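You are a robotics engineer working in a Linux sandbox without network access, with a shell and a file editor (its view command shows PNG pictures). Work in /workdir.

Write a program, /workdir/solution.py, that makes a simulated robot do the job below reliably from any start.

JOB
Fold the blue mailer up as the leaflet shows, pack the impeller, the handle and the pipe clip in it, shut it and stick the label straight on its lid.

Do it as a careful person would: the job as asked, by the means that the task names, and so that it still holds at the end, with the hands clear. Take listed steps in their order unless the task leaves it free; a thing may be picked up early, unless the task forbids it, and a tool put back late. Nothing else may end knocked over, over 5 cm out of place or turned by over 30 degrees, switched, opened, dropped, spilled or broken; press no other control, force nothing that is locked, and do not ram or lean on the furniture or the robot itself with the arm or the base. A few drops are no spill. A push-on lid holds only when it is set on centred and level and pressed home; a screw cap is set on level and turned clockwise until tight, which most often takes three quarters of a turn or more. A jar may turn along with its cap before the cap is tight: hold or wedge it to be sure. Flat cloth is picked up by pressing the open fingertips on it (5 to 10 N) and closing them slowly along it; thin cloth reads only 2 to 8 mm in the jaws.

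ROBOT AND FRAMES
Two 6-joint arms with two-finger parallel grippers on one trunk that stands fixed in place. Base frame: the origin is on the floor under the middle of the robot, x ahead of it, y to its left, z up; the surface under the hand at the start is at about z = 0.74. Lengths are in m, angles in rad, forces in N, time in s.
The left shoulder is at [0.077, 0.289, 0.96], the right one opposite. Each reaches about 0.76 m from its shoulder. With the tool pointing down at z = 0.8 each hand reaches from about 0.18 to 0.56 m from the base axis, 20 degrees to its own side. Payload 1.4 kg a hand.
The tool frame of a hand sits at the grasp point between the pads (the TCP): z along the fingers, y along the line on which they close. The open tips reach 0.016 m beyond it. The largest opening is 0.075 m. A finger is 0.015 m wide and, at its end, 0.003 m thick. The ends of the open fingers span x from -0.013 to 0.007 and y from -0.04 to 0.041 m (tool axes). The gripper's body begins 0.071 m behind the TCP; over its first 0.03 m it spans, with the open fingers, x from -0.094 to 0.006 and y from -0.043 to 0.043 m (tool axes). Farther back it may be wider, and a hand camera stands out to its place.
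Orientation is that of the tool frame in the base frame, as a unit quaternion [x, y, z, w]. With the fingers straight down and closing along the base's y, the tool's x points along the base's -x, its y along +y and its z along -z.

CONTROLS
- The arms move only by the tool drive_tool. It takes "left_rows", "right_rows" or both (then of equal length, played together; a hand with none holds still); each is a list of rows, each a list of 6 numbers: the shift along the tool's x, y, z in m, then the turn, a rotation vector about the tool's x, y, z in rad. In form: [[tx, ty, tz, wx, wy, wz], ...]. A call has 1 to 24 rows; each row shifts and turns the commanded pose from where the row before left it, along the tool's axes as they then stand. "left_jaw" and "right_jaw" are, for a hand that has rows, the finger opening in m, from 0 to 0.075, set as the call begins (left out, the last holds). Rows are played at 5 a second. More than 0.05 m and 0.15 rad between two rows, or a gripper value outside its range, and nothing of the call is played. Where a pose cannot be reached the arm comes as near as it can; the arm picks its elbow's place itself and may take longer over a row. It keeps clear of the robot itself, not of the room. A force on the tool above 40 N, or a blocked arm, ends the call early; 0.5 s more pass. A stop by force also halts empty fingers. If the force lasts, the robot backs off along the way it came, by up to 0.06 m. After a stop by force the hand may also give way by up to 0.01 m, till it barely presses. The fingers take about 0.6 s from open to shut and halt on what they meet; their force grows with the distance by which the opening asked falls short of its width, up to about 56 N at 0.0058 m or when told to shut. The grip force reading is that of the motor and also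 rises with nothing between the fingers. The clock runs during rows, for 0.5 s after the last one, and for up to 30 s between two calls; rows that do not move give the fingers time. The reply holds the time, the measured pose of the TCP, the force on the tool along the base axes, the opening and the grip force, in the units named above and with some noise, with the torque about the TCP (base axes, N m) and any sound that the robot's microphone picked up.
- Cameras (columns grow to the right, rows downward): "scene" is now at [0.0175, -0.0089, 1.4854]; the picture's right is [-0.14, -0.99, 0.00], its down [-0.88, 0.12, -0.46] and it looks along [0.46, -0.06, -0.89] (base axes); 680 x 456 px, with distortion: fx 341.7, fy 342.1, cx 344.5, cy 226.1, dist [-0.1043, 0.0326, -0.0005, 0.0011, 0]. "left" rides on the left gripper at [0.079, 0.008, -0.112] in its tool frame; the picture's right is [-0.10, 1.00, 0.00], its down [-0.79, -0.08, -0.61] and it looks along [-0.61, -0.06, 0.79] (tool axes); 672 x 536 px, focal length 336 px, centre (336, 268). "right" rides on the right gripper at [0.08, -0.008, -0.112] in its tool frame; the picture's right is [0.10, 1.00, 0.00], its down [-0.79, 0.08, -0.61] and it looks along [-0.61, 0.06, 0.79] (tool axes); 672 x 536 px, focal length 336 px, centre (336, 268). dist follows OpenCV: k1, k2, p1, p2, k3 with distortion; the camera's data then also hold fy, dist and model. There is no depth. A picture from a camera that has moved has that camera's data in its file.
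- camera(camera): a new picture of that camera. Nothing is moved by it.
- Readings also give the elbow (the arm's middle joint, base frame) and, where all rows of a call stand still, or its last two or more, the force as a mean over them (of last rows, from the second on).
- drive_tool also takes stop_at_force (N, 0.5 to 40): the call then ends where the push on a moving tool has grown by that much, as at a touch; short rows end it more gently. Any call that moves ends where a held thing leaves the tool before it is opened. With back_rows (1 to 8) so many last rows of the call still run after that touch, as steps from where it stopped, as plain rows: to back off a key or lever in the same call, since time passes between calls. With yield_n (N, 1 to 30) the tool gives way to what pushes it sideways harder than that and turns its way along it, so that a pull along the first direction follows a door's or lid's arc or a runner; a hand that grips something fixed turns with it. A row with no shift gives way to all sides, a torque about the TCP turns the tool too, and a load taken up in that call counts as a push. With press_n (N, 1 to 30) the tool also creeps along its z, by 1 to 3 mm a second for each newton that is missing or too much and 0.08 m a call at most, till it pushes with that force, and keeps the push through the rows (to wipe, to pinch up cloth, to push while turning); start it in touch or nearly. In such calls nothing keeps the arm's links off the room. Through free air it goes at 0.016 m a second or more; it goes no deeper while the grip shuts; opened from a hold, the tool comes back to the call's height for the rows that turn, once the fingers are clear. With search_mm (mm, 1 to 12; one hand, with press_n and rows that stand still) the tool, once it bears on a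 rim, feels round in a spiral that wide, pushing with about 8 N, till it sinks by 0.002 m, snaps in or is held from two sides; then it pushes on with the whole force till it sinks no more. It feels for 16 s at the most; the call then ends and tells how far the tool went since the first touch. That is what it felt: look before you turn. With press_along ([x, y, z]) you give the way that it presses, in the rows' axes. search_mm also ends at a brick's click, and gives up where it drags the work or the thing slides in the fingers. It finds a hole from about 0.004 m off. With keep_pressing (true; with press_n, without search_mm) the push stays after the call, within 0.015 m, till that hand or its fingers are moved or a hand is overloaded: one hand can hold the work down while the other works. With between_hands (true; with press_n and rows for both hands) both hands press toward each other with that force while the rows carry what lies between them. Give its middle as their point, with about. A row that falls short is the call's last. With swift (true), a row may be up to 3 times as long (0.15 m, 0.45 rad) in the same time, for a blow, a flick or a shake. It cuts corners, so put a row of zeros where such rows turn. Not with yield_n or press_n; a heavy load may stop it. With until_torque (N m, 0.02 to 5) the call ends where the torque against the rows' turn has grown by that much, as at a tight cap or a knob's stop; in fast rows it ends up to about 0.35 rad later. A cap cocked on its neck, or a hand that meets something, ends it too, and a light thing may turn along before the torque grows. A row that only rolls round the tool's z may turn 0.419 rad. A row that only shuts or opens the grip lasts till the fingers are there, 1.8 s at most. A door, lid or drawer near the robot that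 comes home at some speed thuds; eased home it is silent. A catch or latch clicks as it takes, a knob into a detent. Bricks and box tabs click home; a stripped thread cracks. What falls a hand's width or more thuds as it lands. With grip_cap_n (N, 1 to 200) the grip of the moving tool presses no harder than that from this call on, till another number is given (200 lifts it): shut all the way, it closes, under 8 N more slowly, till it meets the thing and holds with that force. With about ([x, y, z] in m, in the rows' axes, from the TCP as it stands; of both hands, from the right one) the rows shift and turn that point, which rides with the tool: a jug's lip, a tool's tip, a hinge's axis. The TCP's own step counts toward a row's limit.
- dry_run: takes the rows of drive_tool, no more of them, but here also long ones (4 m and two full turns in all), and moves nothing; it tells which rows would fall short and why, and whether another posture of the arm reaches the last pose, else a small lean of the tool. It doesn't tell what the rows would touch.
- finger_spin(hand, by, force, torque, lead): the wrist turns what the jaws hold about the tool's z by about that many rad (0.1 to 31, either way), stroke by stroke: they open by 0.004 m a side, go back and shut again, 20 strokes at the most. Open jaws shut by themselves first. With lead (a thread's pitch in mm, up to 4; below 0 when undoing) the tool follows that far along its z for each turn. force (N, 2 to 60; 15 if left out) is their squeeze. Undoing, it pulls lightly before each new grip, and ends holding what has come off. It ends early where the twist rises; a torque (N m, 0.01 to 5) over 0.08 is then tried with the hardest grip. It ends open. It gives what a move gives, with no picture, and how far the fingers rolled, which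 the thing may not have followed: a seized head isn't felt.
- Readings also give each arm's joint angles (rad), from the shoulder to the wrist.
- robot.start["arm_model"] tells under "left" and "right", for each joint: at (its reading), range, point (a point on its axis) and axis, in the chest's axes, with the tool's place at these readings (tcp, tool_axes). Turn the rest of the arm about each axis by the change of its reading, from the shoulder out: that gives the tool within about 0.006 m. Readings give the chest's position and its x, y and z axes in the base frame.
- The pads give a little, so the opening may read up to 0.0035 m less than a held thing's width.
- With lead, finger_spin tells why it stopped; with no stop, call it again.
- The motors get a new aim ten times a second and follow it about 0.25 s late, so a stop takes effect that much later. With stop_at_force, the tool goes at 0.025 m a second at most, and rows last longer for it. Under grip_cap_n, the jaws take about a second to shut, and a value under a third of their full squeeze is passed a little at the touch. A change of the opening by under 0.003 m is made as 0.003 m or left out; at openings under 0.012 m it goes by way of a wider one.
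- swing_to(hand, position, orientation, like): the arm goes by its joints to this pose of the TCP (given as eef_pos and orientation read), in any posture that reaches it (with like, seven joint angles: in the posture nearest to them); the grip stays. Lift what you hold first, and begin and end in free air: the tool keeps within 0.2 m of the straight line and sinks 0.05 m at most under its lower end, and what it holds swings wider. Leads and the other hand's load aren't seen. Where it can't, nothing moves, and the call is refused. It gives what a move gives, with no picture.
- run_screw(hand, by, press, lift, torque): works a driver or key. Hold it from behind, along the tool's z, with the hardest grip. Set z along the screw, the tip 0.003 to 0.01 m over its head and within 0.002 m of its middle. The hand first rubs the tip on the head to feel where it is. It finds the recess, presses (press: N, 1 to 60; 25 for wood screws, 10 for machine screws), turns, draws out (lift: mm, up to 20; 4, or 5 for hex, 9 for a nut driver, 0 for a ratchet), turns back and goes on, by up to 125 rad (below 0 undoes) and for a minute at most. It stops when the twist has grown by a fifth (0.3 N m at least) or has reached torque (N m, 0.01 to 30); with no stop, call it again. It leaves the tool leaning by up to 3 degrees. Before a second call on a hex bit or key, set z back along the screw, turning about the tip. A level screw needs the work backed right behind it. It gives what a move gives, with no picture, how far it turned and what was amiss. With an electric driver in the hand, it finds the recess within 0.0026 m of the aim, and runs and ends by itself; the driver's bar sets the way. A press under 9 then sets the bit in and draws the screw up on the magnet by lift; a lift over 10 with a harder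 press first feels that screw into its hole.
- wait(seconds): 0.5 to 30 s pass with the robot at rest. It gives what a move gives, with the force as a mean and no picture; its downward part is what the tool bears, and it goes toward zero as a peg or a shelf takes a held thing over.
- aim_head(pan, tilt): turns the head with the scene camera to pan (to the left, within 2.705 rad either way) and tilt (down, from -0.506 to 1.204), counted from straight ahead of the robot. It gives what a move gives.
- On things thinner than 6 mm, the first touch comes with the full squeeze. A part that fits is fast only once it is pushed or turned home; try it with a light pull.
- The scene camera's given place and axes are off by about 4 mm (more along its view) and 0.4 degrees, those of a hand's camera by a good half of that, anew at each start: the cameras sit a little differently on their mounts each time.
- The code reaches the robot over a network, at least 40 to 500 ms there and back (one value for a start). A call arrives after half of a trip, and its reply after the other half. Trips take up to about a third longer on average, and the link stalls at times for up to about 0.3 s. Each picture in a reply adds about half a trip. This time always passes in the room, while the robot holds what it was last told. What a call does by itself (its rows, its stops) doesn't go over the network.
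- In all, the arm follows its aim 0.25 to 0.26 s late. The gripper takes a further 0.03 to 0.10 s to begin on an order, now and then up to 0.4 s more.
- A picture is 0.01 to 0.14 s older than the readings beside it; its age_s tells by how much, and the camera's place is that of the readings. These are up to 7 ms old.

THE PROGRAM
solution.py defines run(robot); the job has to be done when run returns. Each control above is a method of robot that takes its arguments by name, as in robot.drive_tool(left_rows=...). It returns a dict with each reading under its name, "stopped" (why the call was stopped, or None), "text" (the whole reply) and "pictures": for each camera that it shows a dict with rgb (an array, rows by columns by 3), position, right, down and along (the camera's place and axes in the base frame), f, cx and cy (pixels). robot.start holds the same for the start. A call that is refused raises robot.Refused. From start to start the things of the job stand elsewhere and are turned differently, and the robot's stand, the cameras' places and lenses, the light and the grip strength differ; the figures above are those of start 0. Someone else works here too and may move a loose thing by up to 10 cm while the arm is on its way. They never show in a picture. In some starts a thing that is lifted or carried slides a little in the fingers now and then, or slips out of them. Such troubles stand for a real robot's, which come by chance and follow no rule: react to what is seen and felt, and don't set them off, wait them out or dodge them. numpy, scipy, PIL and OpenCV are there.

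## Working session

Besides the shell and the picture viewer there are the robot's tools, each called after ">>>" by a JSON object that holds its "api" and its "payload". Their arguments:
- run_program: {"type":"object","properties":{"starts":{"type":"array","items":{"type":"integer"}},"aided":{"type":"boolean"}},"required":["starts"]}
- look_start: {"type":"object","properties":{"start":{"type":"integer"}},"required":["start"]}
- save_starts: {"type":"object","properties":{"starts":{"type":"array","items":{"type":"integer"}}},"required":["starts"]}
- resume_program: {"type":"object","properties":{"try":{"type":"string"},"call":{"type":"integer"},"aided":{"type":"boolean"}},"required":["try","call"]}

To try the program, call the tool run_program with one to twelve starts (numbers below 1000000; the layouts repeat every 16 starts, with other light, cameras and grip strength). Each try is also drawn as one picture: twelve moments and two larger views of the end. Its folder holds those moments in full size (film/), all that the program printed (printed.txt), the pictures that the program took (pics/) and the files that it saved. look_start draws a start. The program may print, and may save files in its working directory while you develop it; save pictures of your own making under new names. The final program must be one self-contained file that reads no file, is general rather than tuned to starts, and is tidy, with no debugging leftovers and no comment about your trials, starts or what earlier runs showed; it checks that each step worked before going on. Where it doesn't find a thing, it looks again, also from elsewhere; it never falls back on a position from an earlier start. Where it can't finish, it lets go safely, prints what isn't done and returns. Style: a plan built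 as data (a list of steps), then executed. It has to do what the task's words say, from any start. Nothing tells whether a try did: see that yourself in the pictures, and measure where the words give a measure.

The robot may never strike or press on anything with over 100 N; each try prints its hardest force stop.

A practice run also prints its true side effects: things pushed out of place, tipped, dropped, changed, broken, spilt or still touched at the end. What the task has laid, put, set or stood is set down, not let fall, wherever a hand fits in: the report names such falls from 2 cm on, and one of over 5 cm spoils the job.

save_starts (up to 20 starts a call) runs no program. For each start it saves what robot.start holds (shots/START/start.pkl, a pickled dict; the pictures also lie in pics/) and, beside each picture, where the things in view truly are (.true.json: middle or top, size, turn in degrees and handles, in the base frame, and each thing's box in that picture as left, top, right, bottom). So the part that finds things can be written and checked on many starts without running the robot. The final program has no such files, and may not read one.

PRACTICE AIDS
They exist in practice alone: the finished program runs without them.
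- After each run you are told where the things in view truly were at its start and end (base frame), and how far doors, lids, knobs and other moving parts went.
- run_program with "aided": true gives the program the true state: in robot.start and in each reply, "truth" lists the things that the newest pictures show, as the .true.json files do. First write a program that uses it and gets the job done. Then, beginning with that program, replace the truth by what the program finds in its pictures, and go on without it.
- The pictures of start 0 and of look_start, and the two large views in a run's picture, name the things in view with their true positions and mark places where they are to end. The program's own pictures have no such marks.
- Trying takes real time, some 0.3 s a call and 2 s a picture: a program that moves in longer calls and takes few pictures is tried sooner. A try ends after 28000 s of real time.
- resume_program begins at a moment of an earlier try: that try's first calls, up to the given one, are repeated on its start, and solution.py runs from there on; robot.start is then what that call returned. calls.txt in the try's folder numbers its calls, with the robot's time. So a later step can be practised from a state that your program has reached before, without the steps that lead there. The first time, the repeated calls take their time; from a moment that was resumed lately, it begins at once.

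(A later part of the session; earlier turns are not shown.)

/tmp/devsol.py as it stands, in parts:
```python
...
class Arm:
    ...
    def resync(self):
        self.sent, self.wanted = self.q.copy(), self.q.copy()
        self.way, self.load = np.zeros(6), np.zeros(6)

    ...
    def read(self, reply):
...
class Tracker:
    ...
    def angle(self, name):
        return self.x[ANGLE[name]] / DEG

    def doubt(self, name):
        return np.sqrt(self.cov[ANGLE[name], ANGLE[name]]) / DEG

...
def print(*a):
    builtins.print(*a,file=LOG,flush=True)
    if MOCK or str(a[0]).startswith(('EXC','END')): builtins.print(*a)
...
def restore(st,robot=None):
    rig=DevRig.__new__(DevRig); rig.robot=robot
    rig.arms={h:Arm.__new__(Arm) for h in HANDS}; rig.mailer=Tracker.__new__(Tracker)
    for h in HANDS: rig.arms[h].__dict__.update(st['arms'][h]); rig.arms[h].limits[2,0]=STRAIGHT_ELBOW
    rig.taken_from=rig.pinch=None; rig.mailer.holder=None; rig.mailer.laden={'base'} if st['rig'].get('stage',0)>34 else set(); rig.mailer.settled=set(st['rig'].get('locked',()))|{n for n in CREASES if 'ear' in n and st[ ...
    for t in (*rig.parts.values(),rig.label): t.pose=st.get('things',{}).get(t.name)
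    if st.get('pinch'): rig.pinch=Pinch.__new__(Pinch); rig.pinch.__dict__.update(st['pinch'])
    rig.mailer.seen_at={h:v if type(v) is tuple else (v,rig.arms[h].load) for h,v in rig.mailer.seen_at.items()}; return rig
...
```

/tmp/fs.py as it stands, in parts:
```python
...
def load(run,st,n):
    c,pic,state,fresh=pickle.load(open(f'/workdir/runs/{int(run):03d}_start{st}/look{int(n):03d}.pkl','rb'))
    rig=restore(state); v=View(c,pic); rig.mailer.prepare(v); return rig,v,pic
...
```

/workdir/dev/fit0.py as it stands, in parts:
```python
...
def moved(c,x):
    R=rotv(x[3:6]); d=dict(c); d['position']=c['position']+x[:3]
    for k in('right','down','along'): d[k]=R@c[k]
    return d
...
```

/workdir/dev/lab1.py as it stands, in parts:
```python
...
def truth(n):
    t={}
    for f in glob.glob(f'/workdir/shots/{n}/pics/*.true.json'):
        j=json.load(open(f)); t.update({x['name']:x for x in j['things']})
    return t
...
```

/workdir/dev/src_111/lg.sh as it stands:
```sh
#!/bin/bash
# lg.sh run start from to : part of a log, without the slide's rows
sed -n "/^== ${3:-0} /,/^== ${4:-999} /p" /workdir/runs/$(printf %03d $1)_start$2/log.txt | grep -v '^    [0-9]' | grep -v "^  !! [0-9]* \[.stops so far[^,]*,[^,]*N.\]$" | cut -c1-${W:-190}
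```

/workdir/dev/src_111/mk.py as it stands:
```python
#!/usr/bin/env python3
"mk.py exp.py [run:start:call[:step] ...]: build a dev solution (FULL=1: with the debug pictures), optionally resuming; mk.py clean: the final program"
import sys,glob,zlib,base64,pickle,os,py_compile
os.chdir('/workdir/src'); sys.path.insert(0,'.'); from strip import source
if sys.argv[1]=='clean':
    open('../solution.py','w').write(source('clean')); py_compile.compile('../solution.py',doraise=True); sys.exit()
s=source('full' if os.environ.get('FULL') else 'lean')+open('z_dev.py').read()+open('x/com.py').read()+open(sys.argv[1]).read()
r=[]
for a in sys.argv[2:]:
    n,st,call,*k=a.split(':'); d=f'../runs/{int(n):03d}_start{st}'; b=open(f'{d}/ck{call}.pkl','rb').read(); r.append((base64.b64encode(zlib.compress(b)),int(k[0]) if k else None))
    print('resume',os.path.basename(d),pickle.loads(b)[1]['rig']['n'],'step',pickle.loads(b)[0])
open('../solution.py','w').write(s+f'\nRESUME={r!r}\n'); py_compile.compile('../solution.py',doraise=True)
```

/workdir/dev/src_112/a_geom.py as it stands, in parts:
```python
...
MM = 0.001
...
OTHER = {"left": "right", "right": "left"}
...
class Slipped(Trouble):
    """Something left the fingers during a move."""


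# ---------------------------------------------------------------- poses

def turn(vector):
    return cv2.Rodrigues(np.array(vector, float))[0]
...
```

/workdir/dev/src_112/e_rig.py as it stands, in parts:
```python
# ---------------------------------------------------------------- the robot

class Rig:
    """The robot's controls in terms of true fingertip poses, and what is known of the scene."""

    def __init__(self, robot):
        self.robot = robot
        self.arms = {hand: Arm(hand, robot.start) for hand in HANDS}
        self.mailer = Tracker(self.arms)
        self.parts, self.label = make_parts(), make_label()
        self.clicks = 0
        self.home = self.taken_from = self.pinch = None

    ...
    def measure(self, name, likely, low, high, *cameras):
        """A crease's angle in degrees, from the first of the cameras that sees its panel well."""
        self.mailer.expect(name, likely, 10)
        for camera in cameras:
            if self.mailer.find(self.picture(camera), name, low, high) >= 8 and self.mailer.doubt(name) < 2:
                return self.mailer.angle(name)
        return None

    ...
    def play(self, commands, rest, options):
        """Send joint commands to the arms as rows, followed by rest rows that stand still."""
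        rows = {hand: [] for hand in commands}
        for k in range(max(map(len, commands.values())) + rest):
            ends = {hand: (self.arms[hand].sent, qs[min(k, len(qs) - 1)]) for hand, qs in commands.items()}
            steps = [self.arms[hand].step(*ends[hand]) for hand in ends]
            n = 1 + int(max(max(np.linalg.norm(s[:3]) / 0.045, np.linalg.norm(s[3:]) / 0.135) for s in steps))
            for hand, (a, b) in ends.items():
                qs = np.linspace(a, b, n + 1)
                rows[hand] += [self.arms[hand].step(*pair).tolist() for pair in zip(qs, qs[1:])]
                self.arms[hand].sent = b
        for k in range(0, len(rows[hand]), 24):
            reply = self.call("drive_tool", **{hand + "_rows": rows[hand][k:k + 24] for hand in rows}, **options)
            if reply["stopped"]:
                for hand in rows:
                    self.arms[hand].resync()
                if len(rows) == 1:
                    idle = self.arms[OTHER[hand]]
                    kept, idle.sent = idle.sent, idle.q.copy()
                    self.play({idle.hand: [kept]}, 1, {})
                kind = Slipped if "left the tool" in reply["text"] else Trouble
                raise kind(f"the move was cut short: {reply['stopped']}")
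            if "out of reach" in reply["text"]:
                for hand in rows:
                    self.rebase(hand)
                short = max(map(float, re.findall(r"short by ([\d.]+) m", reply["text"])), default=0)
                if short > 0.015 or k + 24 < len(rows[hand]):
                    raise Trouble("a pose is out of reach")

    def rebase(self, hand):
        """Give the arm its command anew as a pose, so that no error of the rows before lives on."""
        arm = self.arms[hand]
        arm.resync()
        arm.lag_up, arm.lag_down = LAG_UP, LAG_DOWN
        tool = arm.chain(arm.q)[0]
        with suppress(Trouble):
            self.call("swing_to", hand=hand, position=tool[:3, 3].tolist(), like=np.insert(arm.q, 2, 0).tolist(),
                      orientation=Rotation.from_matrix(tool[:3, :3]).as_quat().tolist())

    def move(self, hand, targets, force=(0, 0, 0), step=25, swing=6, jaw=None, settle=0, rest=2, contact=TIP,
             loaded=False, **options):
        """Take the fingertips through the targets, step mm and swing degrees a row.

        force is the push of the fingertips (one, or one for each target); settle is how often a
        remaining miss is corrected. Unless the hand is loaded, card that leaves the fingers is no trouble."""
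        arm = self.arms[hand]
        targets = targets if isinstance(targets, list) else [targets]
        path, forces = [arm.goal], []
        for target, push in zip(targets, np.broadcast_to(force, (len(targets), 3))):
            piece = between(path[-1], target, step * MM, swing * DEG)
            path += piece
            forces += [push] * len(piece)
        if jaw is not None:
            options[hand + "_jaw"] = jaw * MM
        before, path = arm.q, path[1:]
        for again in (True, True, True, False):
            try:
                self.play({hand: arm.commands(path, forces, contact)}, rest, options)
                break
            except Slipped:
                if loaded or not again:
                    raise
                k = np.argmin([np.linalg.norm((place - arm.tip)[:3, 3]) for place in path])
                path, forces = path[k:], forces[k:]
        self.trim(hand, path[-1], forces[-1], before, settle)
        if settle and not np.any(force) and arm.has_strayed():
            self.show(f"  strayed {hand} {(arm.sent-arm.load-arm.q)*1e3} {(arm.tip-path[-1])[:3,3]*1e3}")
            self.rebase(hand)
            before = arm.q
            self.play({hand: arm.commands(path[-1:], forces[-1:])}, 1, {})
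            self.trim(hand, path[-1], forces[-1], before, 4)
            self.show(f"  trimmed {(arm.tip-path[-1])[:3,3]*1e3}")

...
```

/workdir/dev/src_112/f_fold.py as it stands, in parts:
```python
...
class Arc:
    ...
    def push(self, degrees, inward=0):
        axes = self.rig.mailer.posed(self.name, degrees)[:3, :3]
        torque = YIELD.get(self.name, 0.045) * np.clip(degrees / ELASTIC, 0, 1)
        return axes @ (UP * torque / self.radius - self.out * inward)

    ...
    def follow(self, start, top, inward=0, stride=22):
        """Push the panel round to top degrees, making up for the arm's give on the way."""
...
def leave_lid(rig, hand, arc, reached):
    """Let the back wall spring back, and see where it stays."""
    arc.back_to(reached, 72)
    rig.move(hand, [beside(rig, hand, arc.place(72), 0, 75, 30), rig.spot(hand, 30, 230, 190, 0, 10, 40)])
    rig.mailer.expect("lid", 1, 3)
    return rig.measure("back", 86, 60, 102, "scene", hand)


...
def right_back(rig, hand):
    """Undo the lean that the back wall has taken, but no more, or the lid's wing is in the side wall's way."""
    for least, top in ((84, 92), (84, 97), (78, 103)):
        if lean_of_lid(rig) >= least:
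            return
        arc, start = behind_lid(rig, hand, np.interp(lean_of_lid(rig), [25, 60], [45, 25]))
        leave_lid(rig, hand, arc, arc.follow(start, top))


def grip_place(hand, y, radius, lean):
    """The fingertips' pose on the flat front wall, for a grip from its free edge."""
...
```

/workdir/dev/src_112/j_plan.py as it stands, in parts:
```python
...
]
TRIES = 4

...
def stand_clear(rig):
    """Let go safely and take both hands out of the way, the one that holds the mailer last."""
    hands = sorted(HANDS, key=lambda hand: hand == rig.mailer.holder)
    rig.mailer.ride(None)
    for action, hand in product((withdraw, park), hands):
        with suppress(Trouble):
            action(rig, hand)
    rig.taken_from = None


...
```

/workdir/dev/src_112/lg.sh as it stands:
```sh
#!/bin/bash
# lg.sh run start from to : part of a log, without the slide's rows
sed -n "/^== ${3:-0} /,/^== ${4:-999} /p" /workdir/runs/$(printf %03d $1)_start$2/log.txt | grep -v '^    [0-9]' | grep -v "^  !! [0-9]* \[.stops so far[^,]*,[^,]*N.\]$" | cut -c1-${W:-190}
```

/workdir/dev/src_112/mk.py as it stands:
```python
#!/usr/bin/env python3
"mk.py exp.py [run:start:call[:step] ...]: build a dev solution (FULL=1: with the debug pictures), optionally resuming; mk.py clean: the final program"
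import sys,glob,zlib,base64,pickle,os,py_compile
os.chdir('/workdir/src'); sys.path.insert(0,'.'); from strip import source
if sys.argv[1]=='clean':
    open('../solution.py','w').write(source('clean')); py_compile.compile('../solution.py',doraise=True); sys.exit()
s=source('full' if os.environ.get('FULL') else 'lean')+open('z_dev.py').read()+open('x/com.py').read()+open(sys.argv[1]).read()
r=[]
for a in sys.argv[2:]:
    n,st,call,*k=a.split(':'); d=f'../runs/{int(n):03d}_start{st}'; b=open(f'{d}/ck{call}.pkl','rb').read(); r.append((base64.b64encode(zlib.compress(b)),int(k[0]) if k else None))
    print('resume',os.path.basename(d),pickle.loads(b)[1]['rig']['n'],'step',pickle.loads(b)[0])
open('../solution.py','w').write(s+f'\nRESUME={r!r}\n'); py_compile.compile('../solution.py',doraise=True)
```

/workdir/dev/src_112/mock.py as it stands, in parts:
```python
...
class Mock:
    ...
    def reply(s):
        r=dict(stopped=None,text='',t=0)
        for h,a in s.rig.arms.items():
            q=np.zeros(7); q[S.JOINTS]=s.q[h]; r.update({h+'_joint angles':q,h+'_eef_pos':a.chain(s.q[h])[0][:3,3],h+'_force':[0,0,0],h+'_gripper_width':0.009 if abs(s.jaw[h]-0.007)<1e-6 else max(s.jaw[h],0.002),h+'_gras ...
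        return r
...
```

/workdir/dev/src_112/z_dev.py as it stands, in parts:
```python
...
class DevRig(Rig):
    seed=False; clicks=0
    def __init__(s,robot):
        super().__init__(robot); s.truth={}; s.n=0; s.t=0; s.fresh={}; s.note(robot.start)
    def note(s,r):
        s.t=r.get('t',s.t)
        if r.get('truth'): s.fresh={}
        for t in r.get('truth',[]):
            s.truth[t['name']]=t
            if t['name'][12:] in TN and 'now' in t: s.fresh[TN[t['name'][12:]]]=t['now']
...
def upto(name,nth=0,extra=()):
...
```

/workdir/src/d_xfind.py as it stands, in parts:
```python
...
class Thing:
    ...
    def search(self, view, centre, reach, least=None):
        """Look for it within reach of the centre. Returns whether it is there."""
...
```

```bash
cd /workdir/runs; for d in 111_* 113_*; do s=${d##*start}; echo -n "$s L$((s%16)): "; grep -c "^== .* r-res" $d/log.txt | tr '\n' ' '; grep -c "^== .* l-res" $d/log.txt | tr '\n' ' '; grep -c "blocked" $d/log.txt; done; grep "^== .*r-res" 113_start239/log.txt 111_start175/log.txt 113_start223/log.txt | cut -c1-150 | head -40; cd ../src; ./lg.sh 111 170 13 23 | grep -i "front" | cut -c1-200; cat g_shove.py | sed -n 100,189p
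```

```text
161 L1: 1 0 0
162 L2: 2 2 0
163 L3: 5 0 0
164 L4: 1 1 0
165 L5: 1 0 0
166 L6: 0 0 0
167 L7: 1 0 0
168 L8: 1 0 0
169 L9: 1 0 0
170 L10: 2 3 0
173 L13: 2 3 0
175 L15: 2 1 3
213 L5: 1 2 0
214 L6: 4 12 0
215 L7: 1 3 0
216 L8: 2 3 0
219 L11: 0 0 0
220 L12: 1 0 0
222 L14: 0 11 0
223 L15: 2 1 0
224 L0: 1 0 0
227 L3: 2 0 0
239 L15: 8 4 10
243 L3: 2 0 0
113_start239/log.txt:== 4 step_back @324 t=569 r-res [-38.  -19.4  51.9 -21.5 -34.7 -10.5]
113_start239/log.txt:== 5 lay_out @327 t=572 r-res [-37.8 -18.5  50.9 -21.4 -34.9 -10.4]
113_start239/log.txt:== 6 prise_wing left @327 t=572 r-res [-37.8 -18.5  50.9 -21.4 -34.9 -10.4]
113_start239/log.txt:== 4 step_back @342 t=598 r-res [-46.1  -9.6  40.5  -8.9 -36.6 -23. ]
113_start239/log.txt:== 5 lay_out @345 t=602 r-res [-45.9  -9.1  39.  -10.2 -36.7 -22.9]
113_start239/log.txt:== 8 raise_back left @414 t=722 r-res [-12.1  18.6  -1.6 -53.  -10.2  -1.8]
113_start239/log.txt:== 20 curl_wall left @601 t=1116 r-res [-11.3  14.3 -16.6  15.6 -43.3  11.7]
113_start239/log.txt:== 31 lock_wall right @697 t=1305 r-res [-19.9  27.   -2.4 -54.6   1.5 -25.6]
111_start175/log.txt:== 8 raise_back left @317 t=632 r-res [ -6.1  15.5 -18.3 -46.8 -13.7  -1.2]
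111_start175/log.txt:== 31 lock_wall right @610 t=1269 r-res [-17.2  45.3 -18.8 -59.5   4.1  -9.6]
113_start223/log.txt:== 31 lock_wall right @603 t=1239 r-res [-19.   46.4 -17.6 -86.4   3.5 -29.9]
113_start223/log.txt:== 33 park right @612 t=1260 r-res [ -5.4 -22.9  38.5 -55.2  -5.4 -20.2]
== 13 hold_front right @302 t=643
held #311 r:[-55.8 -24.6  39.4] F[-3  0 11] j2.4/60 box(437,76,-1) e(-4,5,1) back=66 front=84
== 16 fold_ear left front @343 t=722
  measure left front ear likely 85 -> 83.3+-1.3 true 82.1 #362 lfe=82
== 19 right_front right @386 t=813
front righted #387 r:[-58.3 -21.2  41.2] F[1 1 9] j2.4/60 front=82
close #427 l:[11.6 80.2 30. ] F[ 4  0 -1] j8.9/40 box(438,69,-2,t5) e(-4,6,0) front=86 lt=82
press 23 #428 l:[ 7.2 83.  15.6] F[ 1  0 18] j8.9/41 box(438,69,-2) e(-4,6,0) front=83

    def cost(place, angle):
        return abs(wanted - angle) / DEG + 40 * np.linalg.norm(carry(place, middle) - carry(goal, middle))

    for point, out in EDGES:
        lever = np.cross(out, np.multiply(point, MM) - middle)[2]
        if lever * wanted > 0 and on_card(rig, point):
            hub = middle + np.cross(out, UP) * radius ** 2 / lever
            frames = [frame @ pivot(hub, UP * angle) for angle in angles]
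            faults = [trespass(rig, carry(place, rim)) + max(0, ON_TABLE - carry(place, np.multiply(point, MM))[0]) * 9
                      for place in frames]
            gains = [cost(frame, 0) - cost(*pair) for pair in zip(frames, angles)] - 1000 * np.maximum.accumulate(faults)
            options.append((gains.max(), point, out, frames[:gains.argmax() + 1], gains))
    for most, point, out, frames, gains in sorted(options, key=lambda option: -option[0]):
        if most > best[0]:
            press, gaps = (0, (26, 8)) if point[2] else (3, (17, 5))
            frames = [frame, *frames]
            hand, path = follow(rig, frames, [point + np.multiply(out, gaps[k > 0]) for k in range(len(frames))], press)
            if len(path) > 2 and gains[len(path) - 2] > best[0]:
                best = gains[len(path) - 2], ({hand: path}, press, frames[:len(path)])
    return best[1]


def plan_drag(rig, goal):
    """A drag with one hand pressed on the card that takes its middle to the goal's. As plan_haul."""
    start, middle = rig.mailer.frame, footing(rig)[1]
    frames, best = way_to(rig, pose(carry(goal, middle) - carry(start, middle)) @ start), (1, None)
    for spot in SPOTS:
        if on_card(rig, spot) and carry(start, np.multiply(spot, MM))[0] > ON_TABLE and best[0] < len(frames):
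            hand, path = follow(rig, frames, [spot] * len(frames), 9)
            if len(path) > best[0]:
                best = len(path), ({hand: path}, 9, frames[:len(path)])
    return best[1]


def slide(rig, paths, press):
    """Take the pressing fingertips along their paths together, pushing as hard as their lag asks for."""
    arms, last = {hand: rig.arms[hand] for hand in paths}, min(map(len, paths.values())) - 1
    ways = {hand: (path[1] - path[0])[:3, 3] for hand, path in paths.items()}
    pushes = {hand: press * (0.4 * way / np.linalg.norm(way) - UP) for hand, way in ways.items()}
    for k in np.minimum(range(1, last + 5), last):
        commands = {}
        for hand, arm in arms.items():
            target = paths[hand][k].copy()
            target[2, 3] = min(arm.tip[2, 3], target[2, 3] + 8 * MM) if press else arm.goal[2, 3]
            way = between(arm.goal, target, 0.008, 0.1)
            commands[hand] = arm.commands(way, [pushes[hand]] * len(way))
        rig.play(commands, 2, {})
        for hand, arm in arms.items():
            pushes[hand][:2] = np.clip(pushes[hand] + 0.6 * arm.shortfall(), -9, 9)[:2]
        rig.show(f"    {k} "+" ".join(f"{(a.tip-a.goal)[:3,3]*1e3} {pushes[h]} {a.shortfall()[2]:.1f}" for h,a in arms.items()))
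        if k == last and all(np.linalg.norm((arm.tip - arm.goal)[:2, 3]) < 4 * MM for arm in arms.values()):
            break


def stroke(rig, paths, press, frames):
    """Come down where the paths begin and follow them, pressing down; then see where the mailer has got to."""
    for hand, path in paths.items():
        rig.show(f"stroke {hand} {press} {carry(inverse(frames[0]),path[0][:3,3])*1e3} {path[0][:3,2]*10} to {frames[-1][:2,3]*1e3} {turn_of(frames[-1])[2]/DEG:.0f}")
        rig.travel(hand, raised(path[0], 90), jaw=0)
        rig.look(hand)
        paths[hand] = path = [rig.mailer.frame @ inverse(frames[0]) @ place for place in path]
        rig.move(hand, raised(path[0], 9), step=15, settle=1)
        rig.move(hand, [path[0]] * 2, step=3, force=np.outer((min(press, 4), press), -UP))
    slide(rig, paths, press)
    rig.show("  end "+" ".join(f"{(rig.arms[h].tip-rig.arms[h].goal)[:3,3]*1e3}" for h in paths))
    rig.mailer.x[PLACE] = *frames[-1][:2, 3], turn_of(frames[-1])[2]
    for hand, path in paths.items():
        here, way = pose(rig.arms[hand].tip[:3, 3], path[-1][:3, :3]), (path[-1] - path[-2])[:3, 3]
        rig.move(hand, [here, pose(0.012 * UP - 0.008 * way / np.linalg.norm(way) * (press < 5)) @ here], step=4,
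                 force=[-press / 4 * UP, (0, 0, 0)])
    for hand in paths:
        park(rig, hand)
    rig.find_again(0.03, 12)
    rig.show("shoved")


def shove(rig, x, y, yaw, within=(12, 3)):
    """Slide the mailer to a place on the table, to within so many mm and degrees."""
    rig.home, goal = (x, y, yaw), pose((x, y, TABLE), about("z", yaw))
    for _ in range(14):
        middle = pose(footing(rig)[1])
        away, turned = np.greater(off_by(rig.mailer.frame @ middle, goal @ middle), within)
        planners = ((away or turned, plan_haul), (turned, plan_push), (away, plan_drag))
        chosen = next(filter(None, (planner(rig, goal) for needed, planner in planners if needed)), None)
        if not chosen:
            break
        stroke(rig, *chosen)
    if not rig.is_home(*np.multiply(within, 2)):
        raise Trouble("the mailer doesn't slide to its place")
```

```bash
cat > /tmp/fr.py <<'E'
import sys,pickle,os,re,glob; os.chdir('/tmp'); sys.path.insert(0,'/tmp'); import devsol as S, numpy as np
for d in sorted(glob.glob('/workdir/runs/*_start*')):
    if int(d.split('/')[-1][:3])<110: continue
    try: L=open(d+'/log.txt').read()
    except: continue
    m=re.search(r'== 19 right_front right @(\d+)',L); w=re.search(r'== \d+ wipe_wall left @(\d+)',L)
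    if not m or not w: continue
    k,st=pickle.load(open(f'{d}/ck{m.group(1)}.pkl','rb')); rig=S.restore(st); t=rig.truth.get('blue mailer front wall',{}).get('now')
    o=f"{d[-12:]} est {rig.mailer.angle('front'):.1f}+-{rig.mailer.doubt('front'):.1f} true {t}"
    n=int(m.group(1))
    for j in range(n+1,int(w.group(1))):
        if os.path.exists(f'{d}/look{j:03d}.pkl'):
            c,pic,st,fr=pickle.load(open(f'{d}/look{j:03d}.pkl','rb')); o+=f' | {j} {c} true {fr.get("front")}'
    k,st=pickle.load(open(f'{d}/ck{w.group(1)}.pkl','rb')); rig=S.restore(st); t=rig.truth.get('blue mailer front wall',{}).get('now')
    print(o,f"| then est {rig.mailer.angle('front'):.1f}+-{rig.mailer.doubt('front'):.1f} true {t}")
E
python3 /tmp/fr.py
```

```text
110_start143 est 84.5+-0.2 true 84.4 | 482 left true 87.7 | then est 87.7+-1.1 true 88.6
110_start147 est 87.1+-0.2 true 86.0 | 394 left true 87.2 | then est 88.1+-1.4 true 87.4
110_start148 est 85.9+-0.2 true 85.0 | 392 left true 87.6 | then est 88.0+-1.4 true 87.8
110_start150 est 85.7+-0.2 true 85.7 | 343 left true 88.3 | then est 87.8+-1.2 true 88.5
111_start161 est 85.7+-0.2 true 84.8 | 386 left true 87.5 | then est 86.8+-1.2 true 87.6
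111_start162 est 85.0+-0.2 true 85.2 | 384 left true 88.2 | then est 87.9+-1.2 true 88.4
111_start163 est 86.2+-0.2 true 84.8 | 449 left true 86.9 | then est 88.0+-1.7 true 87.1
111_start164 est 84.5+-0.2 true 85.1 | 366 left true 88.4 | then est 88.0+-1.3 true 88.6
111_start165 est 86.6+-0.2 true 84.9 | 413 left true 87.0 | then est 87.8+-1.4 true 87.1
111_start166 est 85.7+-0.2 true 86.0 | 374 left true 88.6 | then est 88.1+-1.3 true 88.8
111_start167 est 84.8+-0.2 true 85.1 | 391 left true 87.9 | then est 87.9+-0.9 true 88.1
111_start168 est 86.2+-0.3 true 86.0 | 429 left true 88.3 | then est 87.8+-1.2 true 88.4
111_start169 est 86.1+-0.2 true 84.6 | 396 left true 87.3 | then est 87.5+-1.1 true 87.5
111_start170 est 91.3+-2.6 true 84.8 | 390 left true 81.8 | then est 87.7+-1.7 true 81.6
111_start173 est 84.6+-0.2 true 84.3 | 446 left true 88.1 | then est 88.2+-1.3 true 88.3
111_start175 est 85.3+-0.2 true 84.5 | 509 left true 87.4 | then est 88.2+-1.7 true 87.6
113_start213 est 86.5+-0.1 true 85.9 | 402 left true 87.7 | then est 88.1+-1.4 true 87.9
113_start214 est 85.2+-0.2 true 85.9 | 383 left true 89.2 | then est 87.9+-2.0 true 89.3
113_start215 est 84.0+-0.2 true 84.1 | 389 left true 87.4 | then est 87.6+-1.3 true 87.6
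113_start216 est 85.2+-0.2 true 84.9 | 438 left true 88.1 | then est 88.0+-2.0 true 88.2
113_start219 est 84.9+-0.2 true 84.8 | 394 left true 88.4 | then est 88.3+-1.2 true 88.6
113_start220 est 86.0+-0.2 true 84.7 | 415 left true 87.1 | then est 87.5+-1.3 true 87.3
113_start222 est 85.6+-0.2 true 85.8 | 364 left true 88.8 | then est 88.6+-1.2 true 88.9
113_start223 est 85.0+-0.2 true 84.6 | 505 left true 88.0 | then est 87.6+-1.2 true 88.2
113_start224 est 85.3+-0.2 true 85.5 | 385 left true 87.9 | then est 88.3+-1.0 true 88.0
113_start227 est 86.3+-0.2 true 85.1 | 442 left true 87.3 | then est 87.5+-1.5 true 87.5
113_start239 est 85.0+-0.2 true 85.0 | 604 left true 88.2 | then est 88.0+-1.7 true 88.4
113_start243 est 86.7+-0.1 true 86.0 | 467 left true 87.8 | then est 87.9+-1.4 true 88.0
```

```bash
cd /workdir/dev; diff src_111/f_fold.py src_112/f_fold.py | head -60; grep -h "blocked" ../runs/*/log.txt | grep '!!' | sed 's/!! [0-9]* //; s/row [0-9]*/row N/' | sort | uniq -c | sort -rn | cut -c1-200; grep -l "blocked" ../runs/1*/log.txt
```

```text
302c302
<     fork = pose(rig.along(-12, 0, 15) * MM) @ rig.mailer.posed("front", 58) @ grip
---
>     fork = beside(rig, hand, rig.mailer.posed("front", 58) @ grip, -12, 0, 15)
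304c304
<     rig.move(hand, [pose(rig.along(-32, -SIGN[other] * 20, 50) * MM) @ fork, pose(rig.along(-32, 0, 12) * MM) @ fork], jaw=56, settle=1)
---
>     rig.move(hand, [beside(rig, hand, fork, -32, out, up) for out, up in ((20, 50), (0, 12))], jaw=56, settle=1)
345,346c345,348
<     rig.look(hand)
<     rig.look("scene")
---
>     for camera in (hand, "scene"):
>         rig.look(camera)
>         if rig.mailer.doubt("front") > 3.5:
>             rig.mailer.expect("front", max(85, start), 3)
353c355,357
<     change = rig.mailer.posed("front", np.clip(rig.mailer.angle("front") + 4, 80, 89)) @ inverse(rig.mailer.poses["front"])
---
>     now = rig.mailer.angle("front")
>     upright = np.clip(now + 4, 80, max(now, 89)) if rig.mailer.doubt("front") < 1 else now + 4
>     change = rig.mailer.posed("front", upright) @ inverse(rig.mailer.poses["front"])
      4   ['stopped in row N (right hand): the arm was blocked; the commanded pose is now the measured one']
      3   ['stopped in row N (right hand): the arm was blocked (hand on something outside); the commanded pose is now the measured one']
      1   ['the right wrist leant on something, up to 30 N', 'stops so far: 1', 'stopped in row N (right hand): the arm was blocked; the commanded pose is now the measured one']
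      1   ['stops so far: 2, the hardest at 40 N', 'stopped in row N (right hand): the arm was blocked (hand on something outside); the commanded pose is now the measured one']
      1   ['stops so far: 1', 'stopped in row N (right hand): the arm was blocked (hand on something outside); the commanded pose is now the measured one']
../runs/111_start175/log.txt
../runs/113_start239/log.txt
../runs/116_start239/log.txt
```

```bash
cd /workdir/runs; grep -n "leant" */log.txt | cut -c1-250; grep -n -B6 -A2 "leant" 111_start175/log.txt | cut -c1-220; echo; grep -n -B5 -A1 "blocked" 111_start175/log.txt | cut -c1-220 | head -40; cat 116_start239/log.txt | cut -c1-220 | head -40; cat ../src/x/r2.py
```

```text
094_start15/log.txt:251:  !! 629 ['the right wrist leant on something, up to 30 N', 'stops so far: 1', 'stopped in row 20 (right hand): the arm was blocked; the commanded pose is now the measured one']
094_start2/log.txt:364:  !! 609 ['right hand out of reach, approached as far as the arm can: row 1 (row 1: the arm would meet the other arm; short by 0.015 m and 0.017 rad)', 'the left forearm leant on 
094_start5/log.txt:138:  !! 449 ['the left forearm leant on something, up to 5 N']
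094_start5/log.txt:181:  !! 579 ['the left forearm leant on something, up to 5 N']
094_start5/log.txt:182:  !! 580 ['the left forearm leant on something, up to 6 N']
115_start222/log.txt:3:  !! 498 ['the left forearm leant on something, up to 4 N']
115_start222/log.txt:5:  !! 499 ['the left forearm leant on something, up to 4 N']
115_start222/log.txt:6:  !! 500 ['the left forearm leant on something, up to 4 N']
115_start222/log.txt:7:  !! 501 ['the left forearm leant on something, up to 5 N']
115_start222/log.txt:8:  !! 502 ['the left forearm leant on something, up to 6 N']
115_start222/log.txt:9:  !! 503 ['the left forearm leant on something, up to 6 N']
115_start222/log.txt:10:  !! 504 ['the left forearm leant on something, up to 6 N']
115_start222/log.txt:12:  !! 505 ['the left forearm leant on something, up to 8 N']
115_start222/log.txt:13:  !! 506 ['the left forearm leant on something, up to 14 N']
115_start222/log.txt:15:  !! 507 ['the left forearm leant on something, up to 13 N']
115_start222/log.txt:17:  !! 510 ['the left forearm leant on something, up to 13 N']
115_start222/log.txt:18:  !! 511 ['the left forearm leant on something, up to 11 N']
115_start222/log.txt:20:  !! 516 ['the left forearm leant on something, up to 5 N']
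115_start222/log.txt:21:  !! 517 ['the left forearm leant on something, up to 8 N']
115_start222/log.txt:22:  !! 518 ['the left forearm leant on something, up to 8 N']
115_start222/log.txt:24:  !! 519 ['the left forearm leant on something, up to 8 N']
115_start222/log.txt:25:  !! 520 ['the left forearm leant on something, up to 6 N']
115_start222/log.txt:26:  !! 521 ['the left forearm leant on something, up to 7 N']
115_start222/log.txt:27:  !! 522 ['the left forearm leant on something, up to 9 N']
115_start222/log.txt:28:  !! 523 ['the left forearm leant on something, up to 9 N']
115_start222/log.txt:29:  !! 524 ['the left forearm leant on something, up to 9 N']
115_start222/log.txt:31:  !! 525 ['the left forearm leant on something, up to 12 N']
115_start222/log.txt:32:  !! 526 ['the left forearm leant on something, up to 17 N']
115_start222/log.txt:36:  !! 540 ['the left forearm leant on something, up to 5 N']
115_start222/log.txt:39:  !! 544 ['the left forearm leant on something, up to 4 N']
115_start222/log.txt:44:  !! 568 ['the left forearm leant on something, up to 9 N']
115_start222/log.txt:46:  !! 569 ['the left forearm leant on something, up to 8 N']
115_start222/log.txt:48:  !! 572 ['the left forearm leant on something, up to 8 N']

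56-    4 [25.  17.2 18.9] [-0.7 -0.7 -3. ] -2.4 #119 
57-    4 [6.1 4.9 2.3] [-1.1 -1.  -3. ] -0.1 #120 box(384,36,231) e(16,-14,-368) 
58-    4 [-18.4  -7.  -16.7] [-0.1 -0.7 -3. ] 4.0 #121 box(384,36,230) e(16,-14,-367) 
59-    4 [ 2.5  1.5 25.6] [ 0.7 -0.4 -3. ] -7.1 #122 
60-  end [ 2.5  1.5 25.6] #122 
61:  !! 125 ['stopped in row 16 (right hand): the arm was blocked; the commanded pose is now the measured one']
62:EXC 5 @126 the move was cut short: stopped in row 16 (right hand): the arm was blocked; the commanded pose is now the mea ['lay_out', 'shove', 'stroke']
63:Trouble in raising the back wall: the move was cut short: stopped in row 16 (right hand): the arm was blocked; the commanded pose is now the measured one.
64-stock front0/? back0/? lid-0/? tuck-1/0.0 lo0/? lt-0/? li-0/? lfe0/? lbe0/? lw-0/0.0 ro-1/0.0 rt1/-0.0 ri1/0.0 rfe0/0.0 rbe0/? rw-0/? #129 box(385,36,231) e(7,4,-360) 
== 5 lay_out @73 t=125
stroke right 9 [30.  0.  3.] [ 5.   0.  -8.7] to [439.4  42.4] -172 #73 
  check 1 0 2661 2664 0.98 #76 
  look75 right 151/182 jump 25 agree 0.99
    1 [ 4.2 -1.1  0.8] [-3.4  2.1 -9. ] 0.4 #80 box(573,-45,188) e(18,-9,-360) 
    2 [1.8 1.7 0.7] [-3.6  2.  -9. ] 0.2 #81 box(557,-31,189) e(34,-23,-361) 
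    3 [1.3 2.  0.9] [-3.7  1.8 -9. ] 0.0 #82 box(542,-20,189) e(49,-34,-361) 
    4 [ 1.3 -8.   1.6] [-3.6  2.6 -9. ] -1.0 #83 box(528,-1,189) e(63,-53,-361) 
    5 [-0.7  1.1  2. ] [-3.4  2.6 -9. ] -0.9 #84 box(512,17,190) e(79,-71,-362) 
    6 [ 0.6 11.3  1.3] [-3.4  1.6 -9. ] 0.7 #85 box(498,25,190) e(93,-79,-362) 
    7 [-1.9 20.1  0.1] [-3.5 -0.2 -9. ] 2.0 #86 box(484,24,191) e(107,-78,-363) 
    8 [0.1 7.2 0.3] [-3.5 -0.9 -9. ] 0.6 #87 box(468,21,191) e(123,-75,-363) 
    8 [-0.1  4.4  0.5] [-3.5 -1.2 -9. ] 0.2 #88 
    8 [0.2 2.3 0.4] [-3.5 -1.4 -9. ] 0.1 #89 
  end [0.2 2.3 0.4] #89 
shoved #93 box(467,20,191) e(9,-1,-361) 
stroke left 3 [ -69. -205.    0.] [ 1.3 -2.2 -9.7] to [391.5  13.5] -136 #93 
  check 0 0 4454 4454 0.98 #96 
  look95 left 164/181 jump 17 agree 0.98
    1 [4.9 2.4 1.4] [-1.5 -0.5 -3. ] 0.0 #100 box(467,20,191) e(6,1,-360) 
    2 [5.4 0.2 0.3] [-2.  -0.5 -3. ] 0.8 #101 box(457,20,195) e(16,1,-364) 
    3 [3.3 0.4 0.2] [-2.3 -0.6 -3. ] 0.5 #102 box(444,19,201) e(29,2,-370) 
    4 [ 2.6 -0.4  0.3] [-2.5 -0.6 -3. ] 0.3 #103 box(431,16,207) e(42,5,-376) 
    5 [0.4 0.2 0.5] [-2.4 -0.6 -3. ] -0.5 #104 box(419,15,213) e(54,6,-382) 
    6 [-1.   0.6  0.7] [-2.2 -0.7 -3. ] -1.4 #105 box(406,13,218) e(67,8,-387) 
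    7 [ 0.6 -0.3  2.6] [-1.7 -0.9 -3. ] -4.8 #106 box(396,11,223) e(77,10,-392) 
  end [ 0.6 -0.3  2.6] #106 
shoved #110 box(396,11,223) e(5,1,-360) 
stroke right 3 [ 69. 205.   0.] [ 2.2 -1.3 -9.7] to [412.5  53.2] -120 #110 
    1 [-10.2  -6.5   1. ] [ 1.6  1.4 -3. ] -1.4 #116 box(396,11,223) e(6,1,-360) 
    2 [-24.2 -21.6   3.1] [ 3.3  3.3 -3. ] -2.5 #117 
    3 [25.9 20.1  5.7] [ 1.2  1.6 -3. ] 2.0 #118 box(402,42,238) e(-0,-30,-375) 
    4 [ -2.1   6.  -20.6] [ 0.5  0.7 -3. ] 6.2 #119 box(402,48,241) e(-0,-36,-378) 
    4 [25.7 16.7 27.4] [-0.3 -0.1 -3. ] -4.7 #120 
EXC 121 5 sent [0.36, 1.37, 0.51, 1.17, 1.74, 0.82] q [0.36, 1.39, 0.45, 1.16, 1.73, 0.83] tip [0.574, -0.089, 0.753] F [7.5 2.5 0.5] None
    4 [11.   8.1  4.6] [-1.  -0.7 -3. ] -0.2 #121 box(397,47,239) e(5,-35,-376) 
EXC 122 3 sent [0.36, 1.37, 0.51, 1.2, 1.75, 0.82] q [0.36, 1.36, 0.51, 1.2, 1.73, 0.83] tip [0.556, -0.098, 0.754] F [-5.9 -1.9  0. ] None
    4 [-6.8 -0.4  6.4] [-0.3 -0.6 -3. ] -2.3 #122 
EXC 123 3 sent [0.36, 1.37, 0.51, 1.18, 1.75, 0.82] q [0.36, 1.36, 0.51, 1.2, 1.73, 0.83] tip [0.557, -0.099, 0.755] F [-4.5 -2.3  0.7] None
    4 [-5.3 -1.4  7.4] [ 0.4 -0.4 -3. ] -2.5 #123 
_c=DevRig.call
def call(s,control,**a):
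    r=_c(s,control,**a)
    if control=='drive_tool' and 121<=s.n<=128:
        arm=s.arms['right']
        print('EXC',s.n,len(a.get('right_rows',[])),'sent',arm.sent.round(2).tolist(),'q',arm.q.round(2).tolist(),'tip',arm.tip[:3,3].round(3).tolist(),'F',arm.force,r['stopped'])
        if r['stopped']: print('EXC',r['text']); s.robot.camera(camera='scene'); s.robot.camera(camera='right'); raise Stop
    if s.n>128: raise Stop
    return r
DevRig.call=call
DEV=PLAN
```

```bash
cd /workdir/src; cat > /tmp/e7.py <<'E'
import sys; sys.path.insert(0,'/tmp'); from ed import sub
sub('a_geom.py','''    """Something left the fingers during a move."""
''','''    """Something left the fingers during a move."""


class Blocked(Trouble):
    """An arm trailed too far behind its command."""
''')
sub('e_rig.py','''            if reply["stopped"]:
                for hand in rows:
                    self.arms[hand].resync()
                if len(rows) == 1:
                    idle = self.arms[OTHER[hand]]
                    kept, idle.sent = idle.sent, idle.q.copy()
                    self.play({idle.hand: [kept]}, 1, {})
                kind = Slipped if "left the tool" in reply["text"] else Trouble
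                raise kind(f"the move was cut short: {reply['stopped']}")
''','''            if reply["stopped"]:
                self.take_up(list(rows), reply["stopped"])
                kind = Slipped if "left the tool" in reply["text"] else Blocked if "blocked" in reply["stopped"] else Trouble
                raise kind(f"the move was cut short: {reply['stopped']}")
''')
sub('e_rig.py','''    def rebase(self, hand):
''','''    def take_up(self, moved, reason):
        """After a stop, give a resting arm its command again, with less push if the stop was its doing."""
        for hand in moved:
            self.arms[hand].resync()
        if len(moved) == 1:
            idle = self.arms[OTHER[moved[0]]]
            ease = idle.load * (1 - EASE) * (f"({idle.hand} hand)" in reason)
            kept, idle.sent, idle.load = idle.sent - ease, idle.q.copy(), idle.load - ease
            self.play({idle.hand: [kept]}, 1, {})

    def rebase(self, hand):
''')
sub('e_rig.py','''            except Slipped:
                if loaded or not again:
                    raise
                k = np.argmin([np.linalg.norm((place - arm.tip)[:3, 3]) for place in path])
                path, forces = path[k:], forces[k:]
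''','''            except (Slipped, Blocked) as halt:
                gaps = [np.linalg.norm((place - arm.tip)[:3, 3]) for place in path]
                is_stuck = isinstance(halt, Blocked) and f"({hand} hand)" in str(halt)
                if not again or (loaded and isinstance(halt, Slipped)) or (is_stuck and gaps[-1] > 25 * MM):
                    raise
                k = np.argmin(gaps)
                path, forces = path[k:], np.multiply(forces[k:], EASE if is_stuck else 1)
''')
sub('e_rig.py','''        remaining miss is corrected. Unless the hand is loaded, card that leaves the fingers is no trouble."""''',
'''        remaining miss is corrected. Unless the hand is loaded, card that leaves the fingers is no trouble;
        nor is a block at the very end, which is met with less push."""''')
sub('e_rig.py','''# ---------------------------------------------------------------- the robot

''','''# ---------------------------------------------------------------- the robot

EASE = 0.85


''')
sub('e_rig.py','self.clicks = 0','self.clicks = self.back_keeps = 0')
sub('f_fold.py','''    return rig.measure("back", 86, 60, 102, "scene", hand)
''','''    kept = rig.measure("back", 86, 60, 102, "scene", hand)
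    rig.back_keeps = max(rig.back_keeps, kept or 0)
    return kept
''')
sub('f_fold.py','arc.follow(start, top))\n\n\ndef grip_place','arc.follow(start, top - 4 * (rig.back_keeps > 88.5)))\n\n\ndef grip_place')
sub('j_plan.py','TRIES = 4','TRIES = 5')
sub('j_plan.py','product((withdraw, park), hands)','product((withdraw, park, Rig.rebase), hands)')
sub('z_dev.py','seed=False; clicks=0','seed=False; clicks=0; back_keeps=93')
E
python3 /tmp/e7.py; ls ../runs/113_start222/ck* | tr '\n' ' ' | cut -c1-1500; cat > x/r3.py <<'E'
DEV=upto('hold_wall')
E
./mk.py x/r3.py 113:222:351
```

```text
../runs/113_start222/ck0.pkl ../runs/113_start222/ck115.pkl ../runs/113_start222/ck141.pkl ../runs/113_start222/ck158.pkl ../runs/113_start222/ck223.pkl ../runs/113_start222/ck232.pkl ../runs/113_start222/ck236.pkl ../runs/113_start222/ck25.pkl ../runs/113_start222/ck258.pkl ../runs/113_start222/ck276.pkl ../runs/113_start222/ck286.pkl ../runs/113_start222/ck296.pkl ../runs/113_start222/ck319.pkl ../runs/113_start222/ck338.pkl ../runs/113_start222/ck351.pkl ../runs/113_start222/ck360.pkl ../runs/113_start222/ck361.pkl ../runs/113_start222/ck369.pkl ../runs/113_start222/ck376.pkl ../runs/113_start222/ck393.pkl ../runs/113_start222/ck395.pkl ../runs/113_start222/ck399.pkl ../runs/113_start222/ck402.pkl ../runs/113_start222/ck422.pkl ../runs/113_start222/ck441.pkl ../runs/113_start222/ck454.pkl ../runs/113_start222/ck46.pkl ../runs/113_start222/ck462.pkl ../runs/113_start222/ck471.pkl ../runs/113_start222/ck477.pkl ../runs/113_start222/ck480.pkl ../runs/113_start222/ck482.pkl ../runs/113_start222/ck485.pkl ../runs/113_start222/ck488.pkl ../runs/113_start222/ck491.pkl ../runs/113_start222/ck519.pkl ../runs/113_start222/ck545.pkl ../runs/113_start222/ck581.pkl ../runs/113_start222/ck589.pkl ../runs/113_start222/ck603.pkl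 ../runs/113_start222/ck623.pkl ../runs/113_start222/ck626.pkl ../runs/113_start222/ck634.pkl ../runs/113_start222/ck654.pkl ../runs/113_start222/ck655.pkl ../runs/113_start222/ck658.pkl ../runs/113_start222/ck66.pkl ../runs/113_start222/ck661.pkl ../runs/113_start
resume 113_start222 351 step 18
```

>>> {"api": "resume_program", "payload": {"try": "113_start222", "call": 351, "aided": true}}

```text
start 222: the program ran to its end; ended at 770 s after 34 calls; force stops 0; side effects: wp mailer front is still touched; picture: runs/117_start222/film.png
truly, at the start (base frame, m): blue mailer middle [0.254, -0.045, 0.741], turned -88.0 degrees; impeller middle [0.457, 0.253, 0.748], turned 74.0 degrees; blue mailer inside top [0.258, -0.045, 0.743], turned -88.0 degrees; handle middle [0.56, 0.296, 0.748], turned -159.0 degrees; pipe clip middle [0.363, 0.233, 0.748], turned -2.0 degrees; label middle [0.432, -0.377, 0.815], turned -82.0 degrees; blue mailer right outer wall middle [0.258, -0.168, 0.741], turned to -0.0 degrees (shut 90.0, open 0.0); blue mailer back wall middle [0.345, -0.042, 0.741], turned to -0.0 degrees (shut 90.0, open 0.0); blue mailer front wall middle [0.164, -0.048, 0.741], turned to -0.0 degrees (shut 90.0, open 0.0); blue mailer right back ear middle [0.346, -0.153, 0.741], turned to 0.0 degrees (shut 90.0, open 0.0); blue mailer right front ear middle [0.168, -0.158, 0.741], turned to -0.0 degrees (shut 90.0, open 0.0); blue mailer right wall top middle [0.259, -0.205, 0.741], turned to 0.0 degrees (shut 90.0, open 0.0); blue mailer left outer wall middle [0.25, 0.077, 0.741], turned to -0.0 degrees (shut 90.0, open 0.0); blue mailer left back ear middle [0.34, 0.068, 0.741], turned to 0.0 degrees (shut 90.0, open 0.0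); blue mailer right inner wall middle [0.26, -0.242, 0.741], turned to 0.0 degrees (shut 90.0, open 0.0); blue mailer left front ear middle [0.162, 0.062, 0.741], turned to -0.0 degrees (shut 90.0, open 0.0)
truly, at the end (base frame, m): blue mailer middle [0.406, 0.058, 0.741], turned -90.0 degrees; impeller middle [0.442, 0.403, 0.748], turned -8.0 degrees; blue mailer inside top [0.41, 0.058, 0.743], turned -90.0 degrees; handle middle [0.352, 0.41, 0.748], turned 101.0 degrees; label middle [0.432, -0.377, 0.815], turned -82.0 degrees; blue mailer left inner wall middle [0.406, 0.139, 0.776], turned to 88.2 degrees (shut 90.0, open 0.0); blue mailer left outer wall middle [0.406, 0.146, 0.776], turned to 89.6 degrees (shut 90.0, open 0.0); blue mailer left back ear middle [0.438, 0.143, 0.775], turned to 89.5 degrees (shut 90.0, open 0.0); blue mailer left wall top middle [0.406, 0.143, 0.809], turned to 91.2 degrees (shut 90.0, open 0.0); blue mailer left front ear middle [0.374, 0.143, 0.774], turned to 89.5 degrees (shut 90.0, open 0.0); blue mailer front wall middle [0.349, 0.057, 0.775], turned to 89.8 degrees (shut 90.0, open 0.0); blue mailer right front ear middle [0.35, -0.053, 0.774], turned to 1.2 degrees (shut 90.0, open 0.0); blue mailer back wall middle [0.464, 0.058, 0.776], turned to 87.8 degrees (shut 90.0, open 0.0); blue mailer left lid wing middle [0.464, 0.16, 0.864], turned to 6.6 degrees (shut 90.0, open 0.0); blue mailer right outer wall middle [0.406, -0.065, 0.742], turned to 0.5 degrees (shut 90.0, open 0.0); blue mailer lid middle [0.467, 0.058, 0.864], turned to 0.2 degrees (shut 90.0, open 0.0)
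truly, parts that move: blue mailer right outer wall turns from 90 (shut) to 0 (open) degrees: -0 at the start, -0 to 2.7 on the way, 0.5 at the end; blue mailer back wall turns from 90 (shut) to 0 (open) degrees: -0 at the start, -0 to 153.4 on the way, 87.8 at the end; blue mailer front wall turns from 90 (shut) to 0 (open) degrees: -0 at the start, -0 to 96.9 on the way, 89.8 at the end; blue mailer right back ear turns from 90 (shut) to 0 (open) degrees: 0 at the start, -48.6 to 0 on the way, -18.9 at the end; blue mailer right front ear turns from 90 (shut) to 0 (open) degrees: -0 at the start, -0 to 2.2 on the way, 1.2 at the end; blue mailer right wall top turns from 90 (shut) to 0 (open) degrees: 0 at the start, -0.1 to 8.1 on the way, 1.2 at the end; blue mailer left outer wall turns from 90 (shut) to 0 (open) degrees: -0 at the start, -0 to 90.4 on the way, 89.6 at the end; blue mailer left back ear turns from 90 (shut) to 0 (open) degrees: 0 at the start, -48.6 to 143.7 on the way, 89.5 at the end
END 23 385
```

```bash
cd /workdir/src; ./lg.sh 117 222 18 30 | cut -c1-170; ./mk.py x/all.py 113:214:763
```

```text
== 18 right_back left @351 t=710
  arc 88 now 89 b0 shift[ 4.3  1.3 -4.4] #358 l:[ 76.2  57.4 202.9] F[ 5  0 -1] j0.0/36 back=88
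  measure back likely 86 -> 87.7+-0.9 true 88.4 #361 
== 19 right_front right @361 t=727
front righted #362 r:[-55.2 -25.7  41.1] F[-3 -4  7] j2.5/50 front=89
== 20 curl_wall left @362 t=728
up #367 l:[ -0.7  97.3 122.9] F[ 3  2 -1] j0.0/36 lbe=89 lfe=89 li=4 lo=83 lt=4
== 21 wipe_wall left @370 t=744
wipe 57 48 [ 0.1 -0.  -3.8] #371 l:[-4.2 65.3 73.8] F[0 2 0] j47.6/0 li=13 lo=90 lt=62
wipe 56 38 [-0.4  0.  -3.6] #372 l:[-2.9 67.4 60.3] F[-3  5  4] j38.1/2 li=11 lt=93
  !! 373 ['stopped in row 6 (left hand): the held thing left the tool; the commanded pose is now the measured one']
wipe 50 34 [ 0.   0.  -3.6] #375 l:[-0.7 67.9 50.6] F[-4  7  7] j34.2/3 li=28 lt=100
  !! 376 ['stopped in row 3 (left hand): the held thing left the tool; the commanded pose is now the measured one']
wipe 40 32 [ 2.7 -0.  -3. ] #378 l:[ 2.5 69.7 39. ] F[-1  3  6] j31.6/2 li=46
wipe 28 30 [ 5.8 -0.1 -0.9] #379 l:[11.4 71.4 24.5] F[-2  2  6] j29.1/3 box(406,61,1) e(15,-9,-2) li=58
wipe 20 30 [ 8.7 -0.1  0.5] #380 l:[18.  71.9 17.7] F[-3  2  6] j29.4/3 box(406,60,0) e(15,-8,-1) li=60
wipe 19 30 [11.5 -0.1  1.5] #381 l:[18.3 71.5 17.3] F[-6  3  7] j29.4/3 
== 22 lock_wall left @381 t=762
close #382 l:[16.8 78.9 20.3] F[ 4  3 -6] j8.7/33 box(406,58,0,t1) e(14,-8,-1) back=87 front=91 li=110 lt=70
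press 20 #383 l:[16.7 84.1 18.3] F[-1  1 25] j8.7/32 box(406,58,0) e(14,-7,-1) 
  !! 384 ['heard: click, click']
eased 13 #384 l:[18.2 82.8 17.4] F[-2  0 23] j12.6/0 li=88 lt=91
== 23 stop @385 t=770
END 23 385
resume 113_start214 763 step 54
```

>>> {"api": "resume_program", "payload": {"try": "113_start214", "call": 763, "aided": true}}

```text
start 214: the program ran to its end; ended at 2048 s after 107 calls; force stops 0; side effects: none; picture: runs/118_start214/film.png
truly, at the start (base frame, m): blue mailer middle [0.298, -0.04, 0.741], turned -103.0 degrees; impeller middle [0.482, 0.077, 0.748], turned -128.0 degrees; blue mailer inside top [0.302, -0.041, 0.743], turned -103.0 degrees; handle middle [0.444, 0.295, 0.748], turned 140.0 degrees; pipe clip middle [0.552, 0.167, 0.748], turned 65.0 degrees; label middle [0.382, -0.415, 0.815], turned -125.0 degrees; blue mailer right back ear middle [0.36, -0.167, 0.741], turned to 0.0 degrees (shut 90.0, open 0.0); blue mailer left wall top middle [0.334, 0.116, 0.741], turned to 0.0 degrees (shut 90.0, open 0.0); blue mailer left inner wall middle [0.342, 0.151, 0.741], turned to 0.0 degrees (shut 90.0, open 0.0); blue mailer left outer wall middle [0.325, 0.079, 0.741], turned to -0.0 degrees (shut 90.0, open 0.0); blue mailer left front ear middle [0.236, 0.087, 0.741], turned to -0.0 degrees (shut 90.0, open 0.0); blue mailer right outer wall middle [0.27, -0.16, 0.741], turned to -0.0 degrees (shut 90.0, open 0.0); blue mailer right wall top middle [0.262, -0.196, 0.741], turned to 0.0 degrees (shut 90.0, open 0.0); blue mailer right lid wing middle [0.45, -0.18, 0.741], turned to 0.0 degrees (shut 90.0, open 0.0); blue mailer back wall middle [0.386, -0.061, 0.741], turned to -0.0 degrees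 (shut 90.0, open 0.0); blue mailer right inner wall middle [0.254, -0.232, 0.741], turned to 0.0 degrees (shut 90.0, open 0.0)
truly, at the end (base frame, m): label middle [0.386, 0.001, 0.809], turned -61.0 degrees; label feeder middle [0.413, -0.437, 0.777], turned -126.0 degrees; blue mailer left wall top middle [0.332, 0.092, 0.81], turned to 89.4 degrees (shut 90.0, open 0.0); blue mailer left outer wall middle [0.33, 0.095, 0.776], turned to 89.6 degrees (shut 90.0, open 0.0); blue mailer left lid wing middle [0.337, 0.085, 0.782], turned to 91.3 degrees (shut 90.0, open 0.0)
truly, parts that move: blue mailer right back ear turns from 90 (shut) to 0 (open) degrees: 0 at the start, -14.7 to 148 on the way, 89.5 at the end; blue mailer left wall top turns from 90 (shut) to 0 (open) degrees: 0 at the start, -0.1 to 97.8 on the way, 89.4 at the end; blue mailer left inner wall turns from 90 (shut) to 0 (open) degrees: 0 at the start, 0 to 110.6 on the way, 89.9 at the end; blue mailer left outer wall turns from 90 (shut) to 0 (open) degrees: -0 at the start, -0 to 90.4 on the way, 89.6 at the end; blue mailer left front ear turns from 90 (shut) to 0 (open) degrees: -0 at the start, -0 to 150.6 on the way, 89.5 at the end; blue mailer right outer wall turns from 90 (shut) to 0 (open) degrees: -0 at the start, -0 to 90.4 on the way, 89.6 at the end; blue mailer right wall top turns from 90 (shut) to 0 (open) degrees: 0 at the start, -0.1 to 99.7 on the way, 89.6 at the end; blue mailer right lid wing turns from 90 (shut) to 0 (open) degrees: 0 at the start, -12.7 to 153.2 on the way, 89.8 at the end
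END 56 870
```

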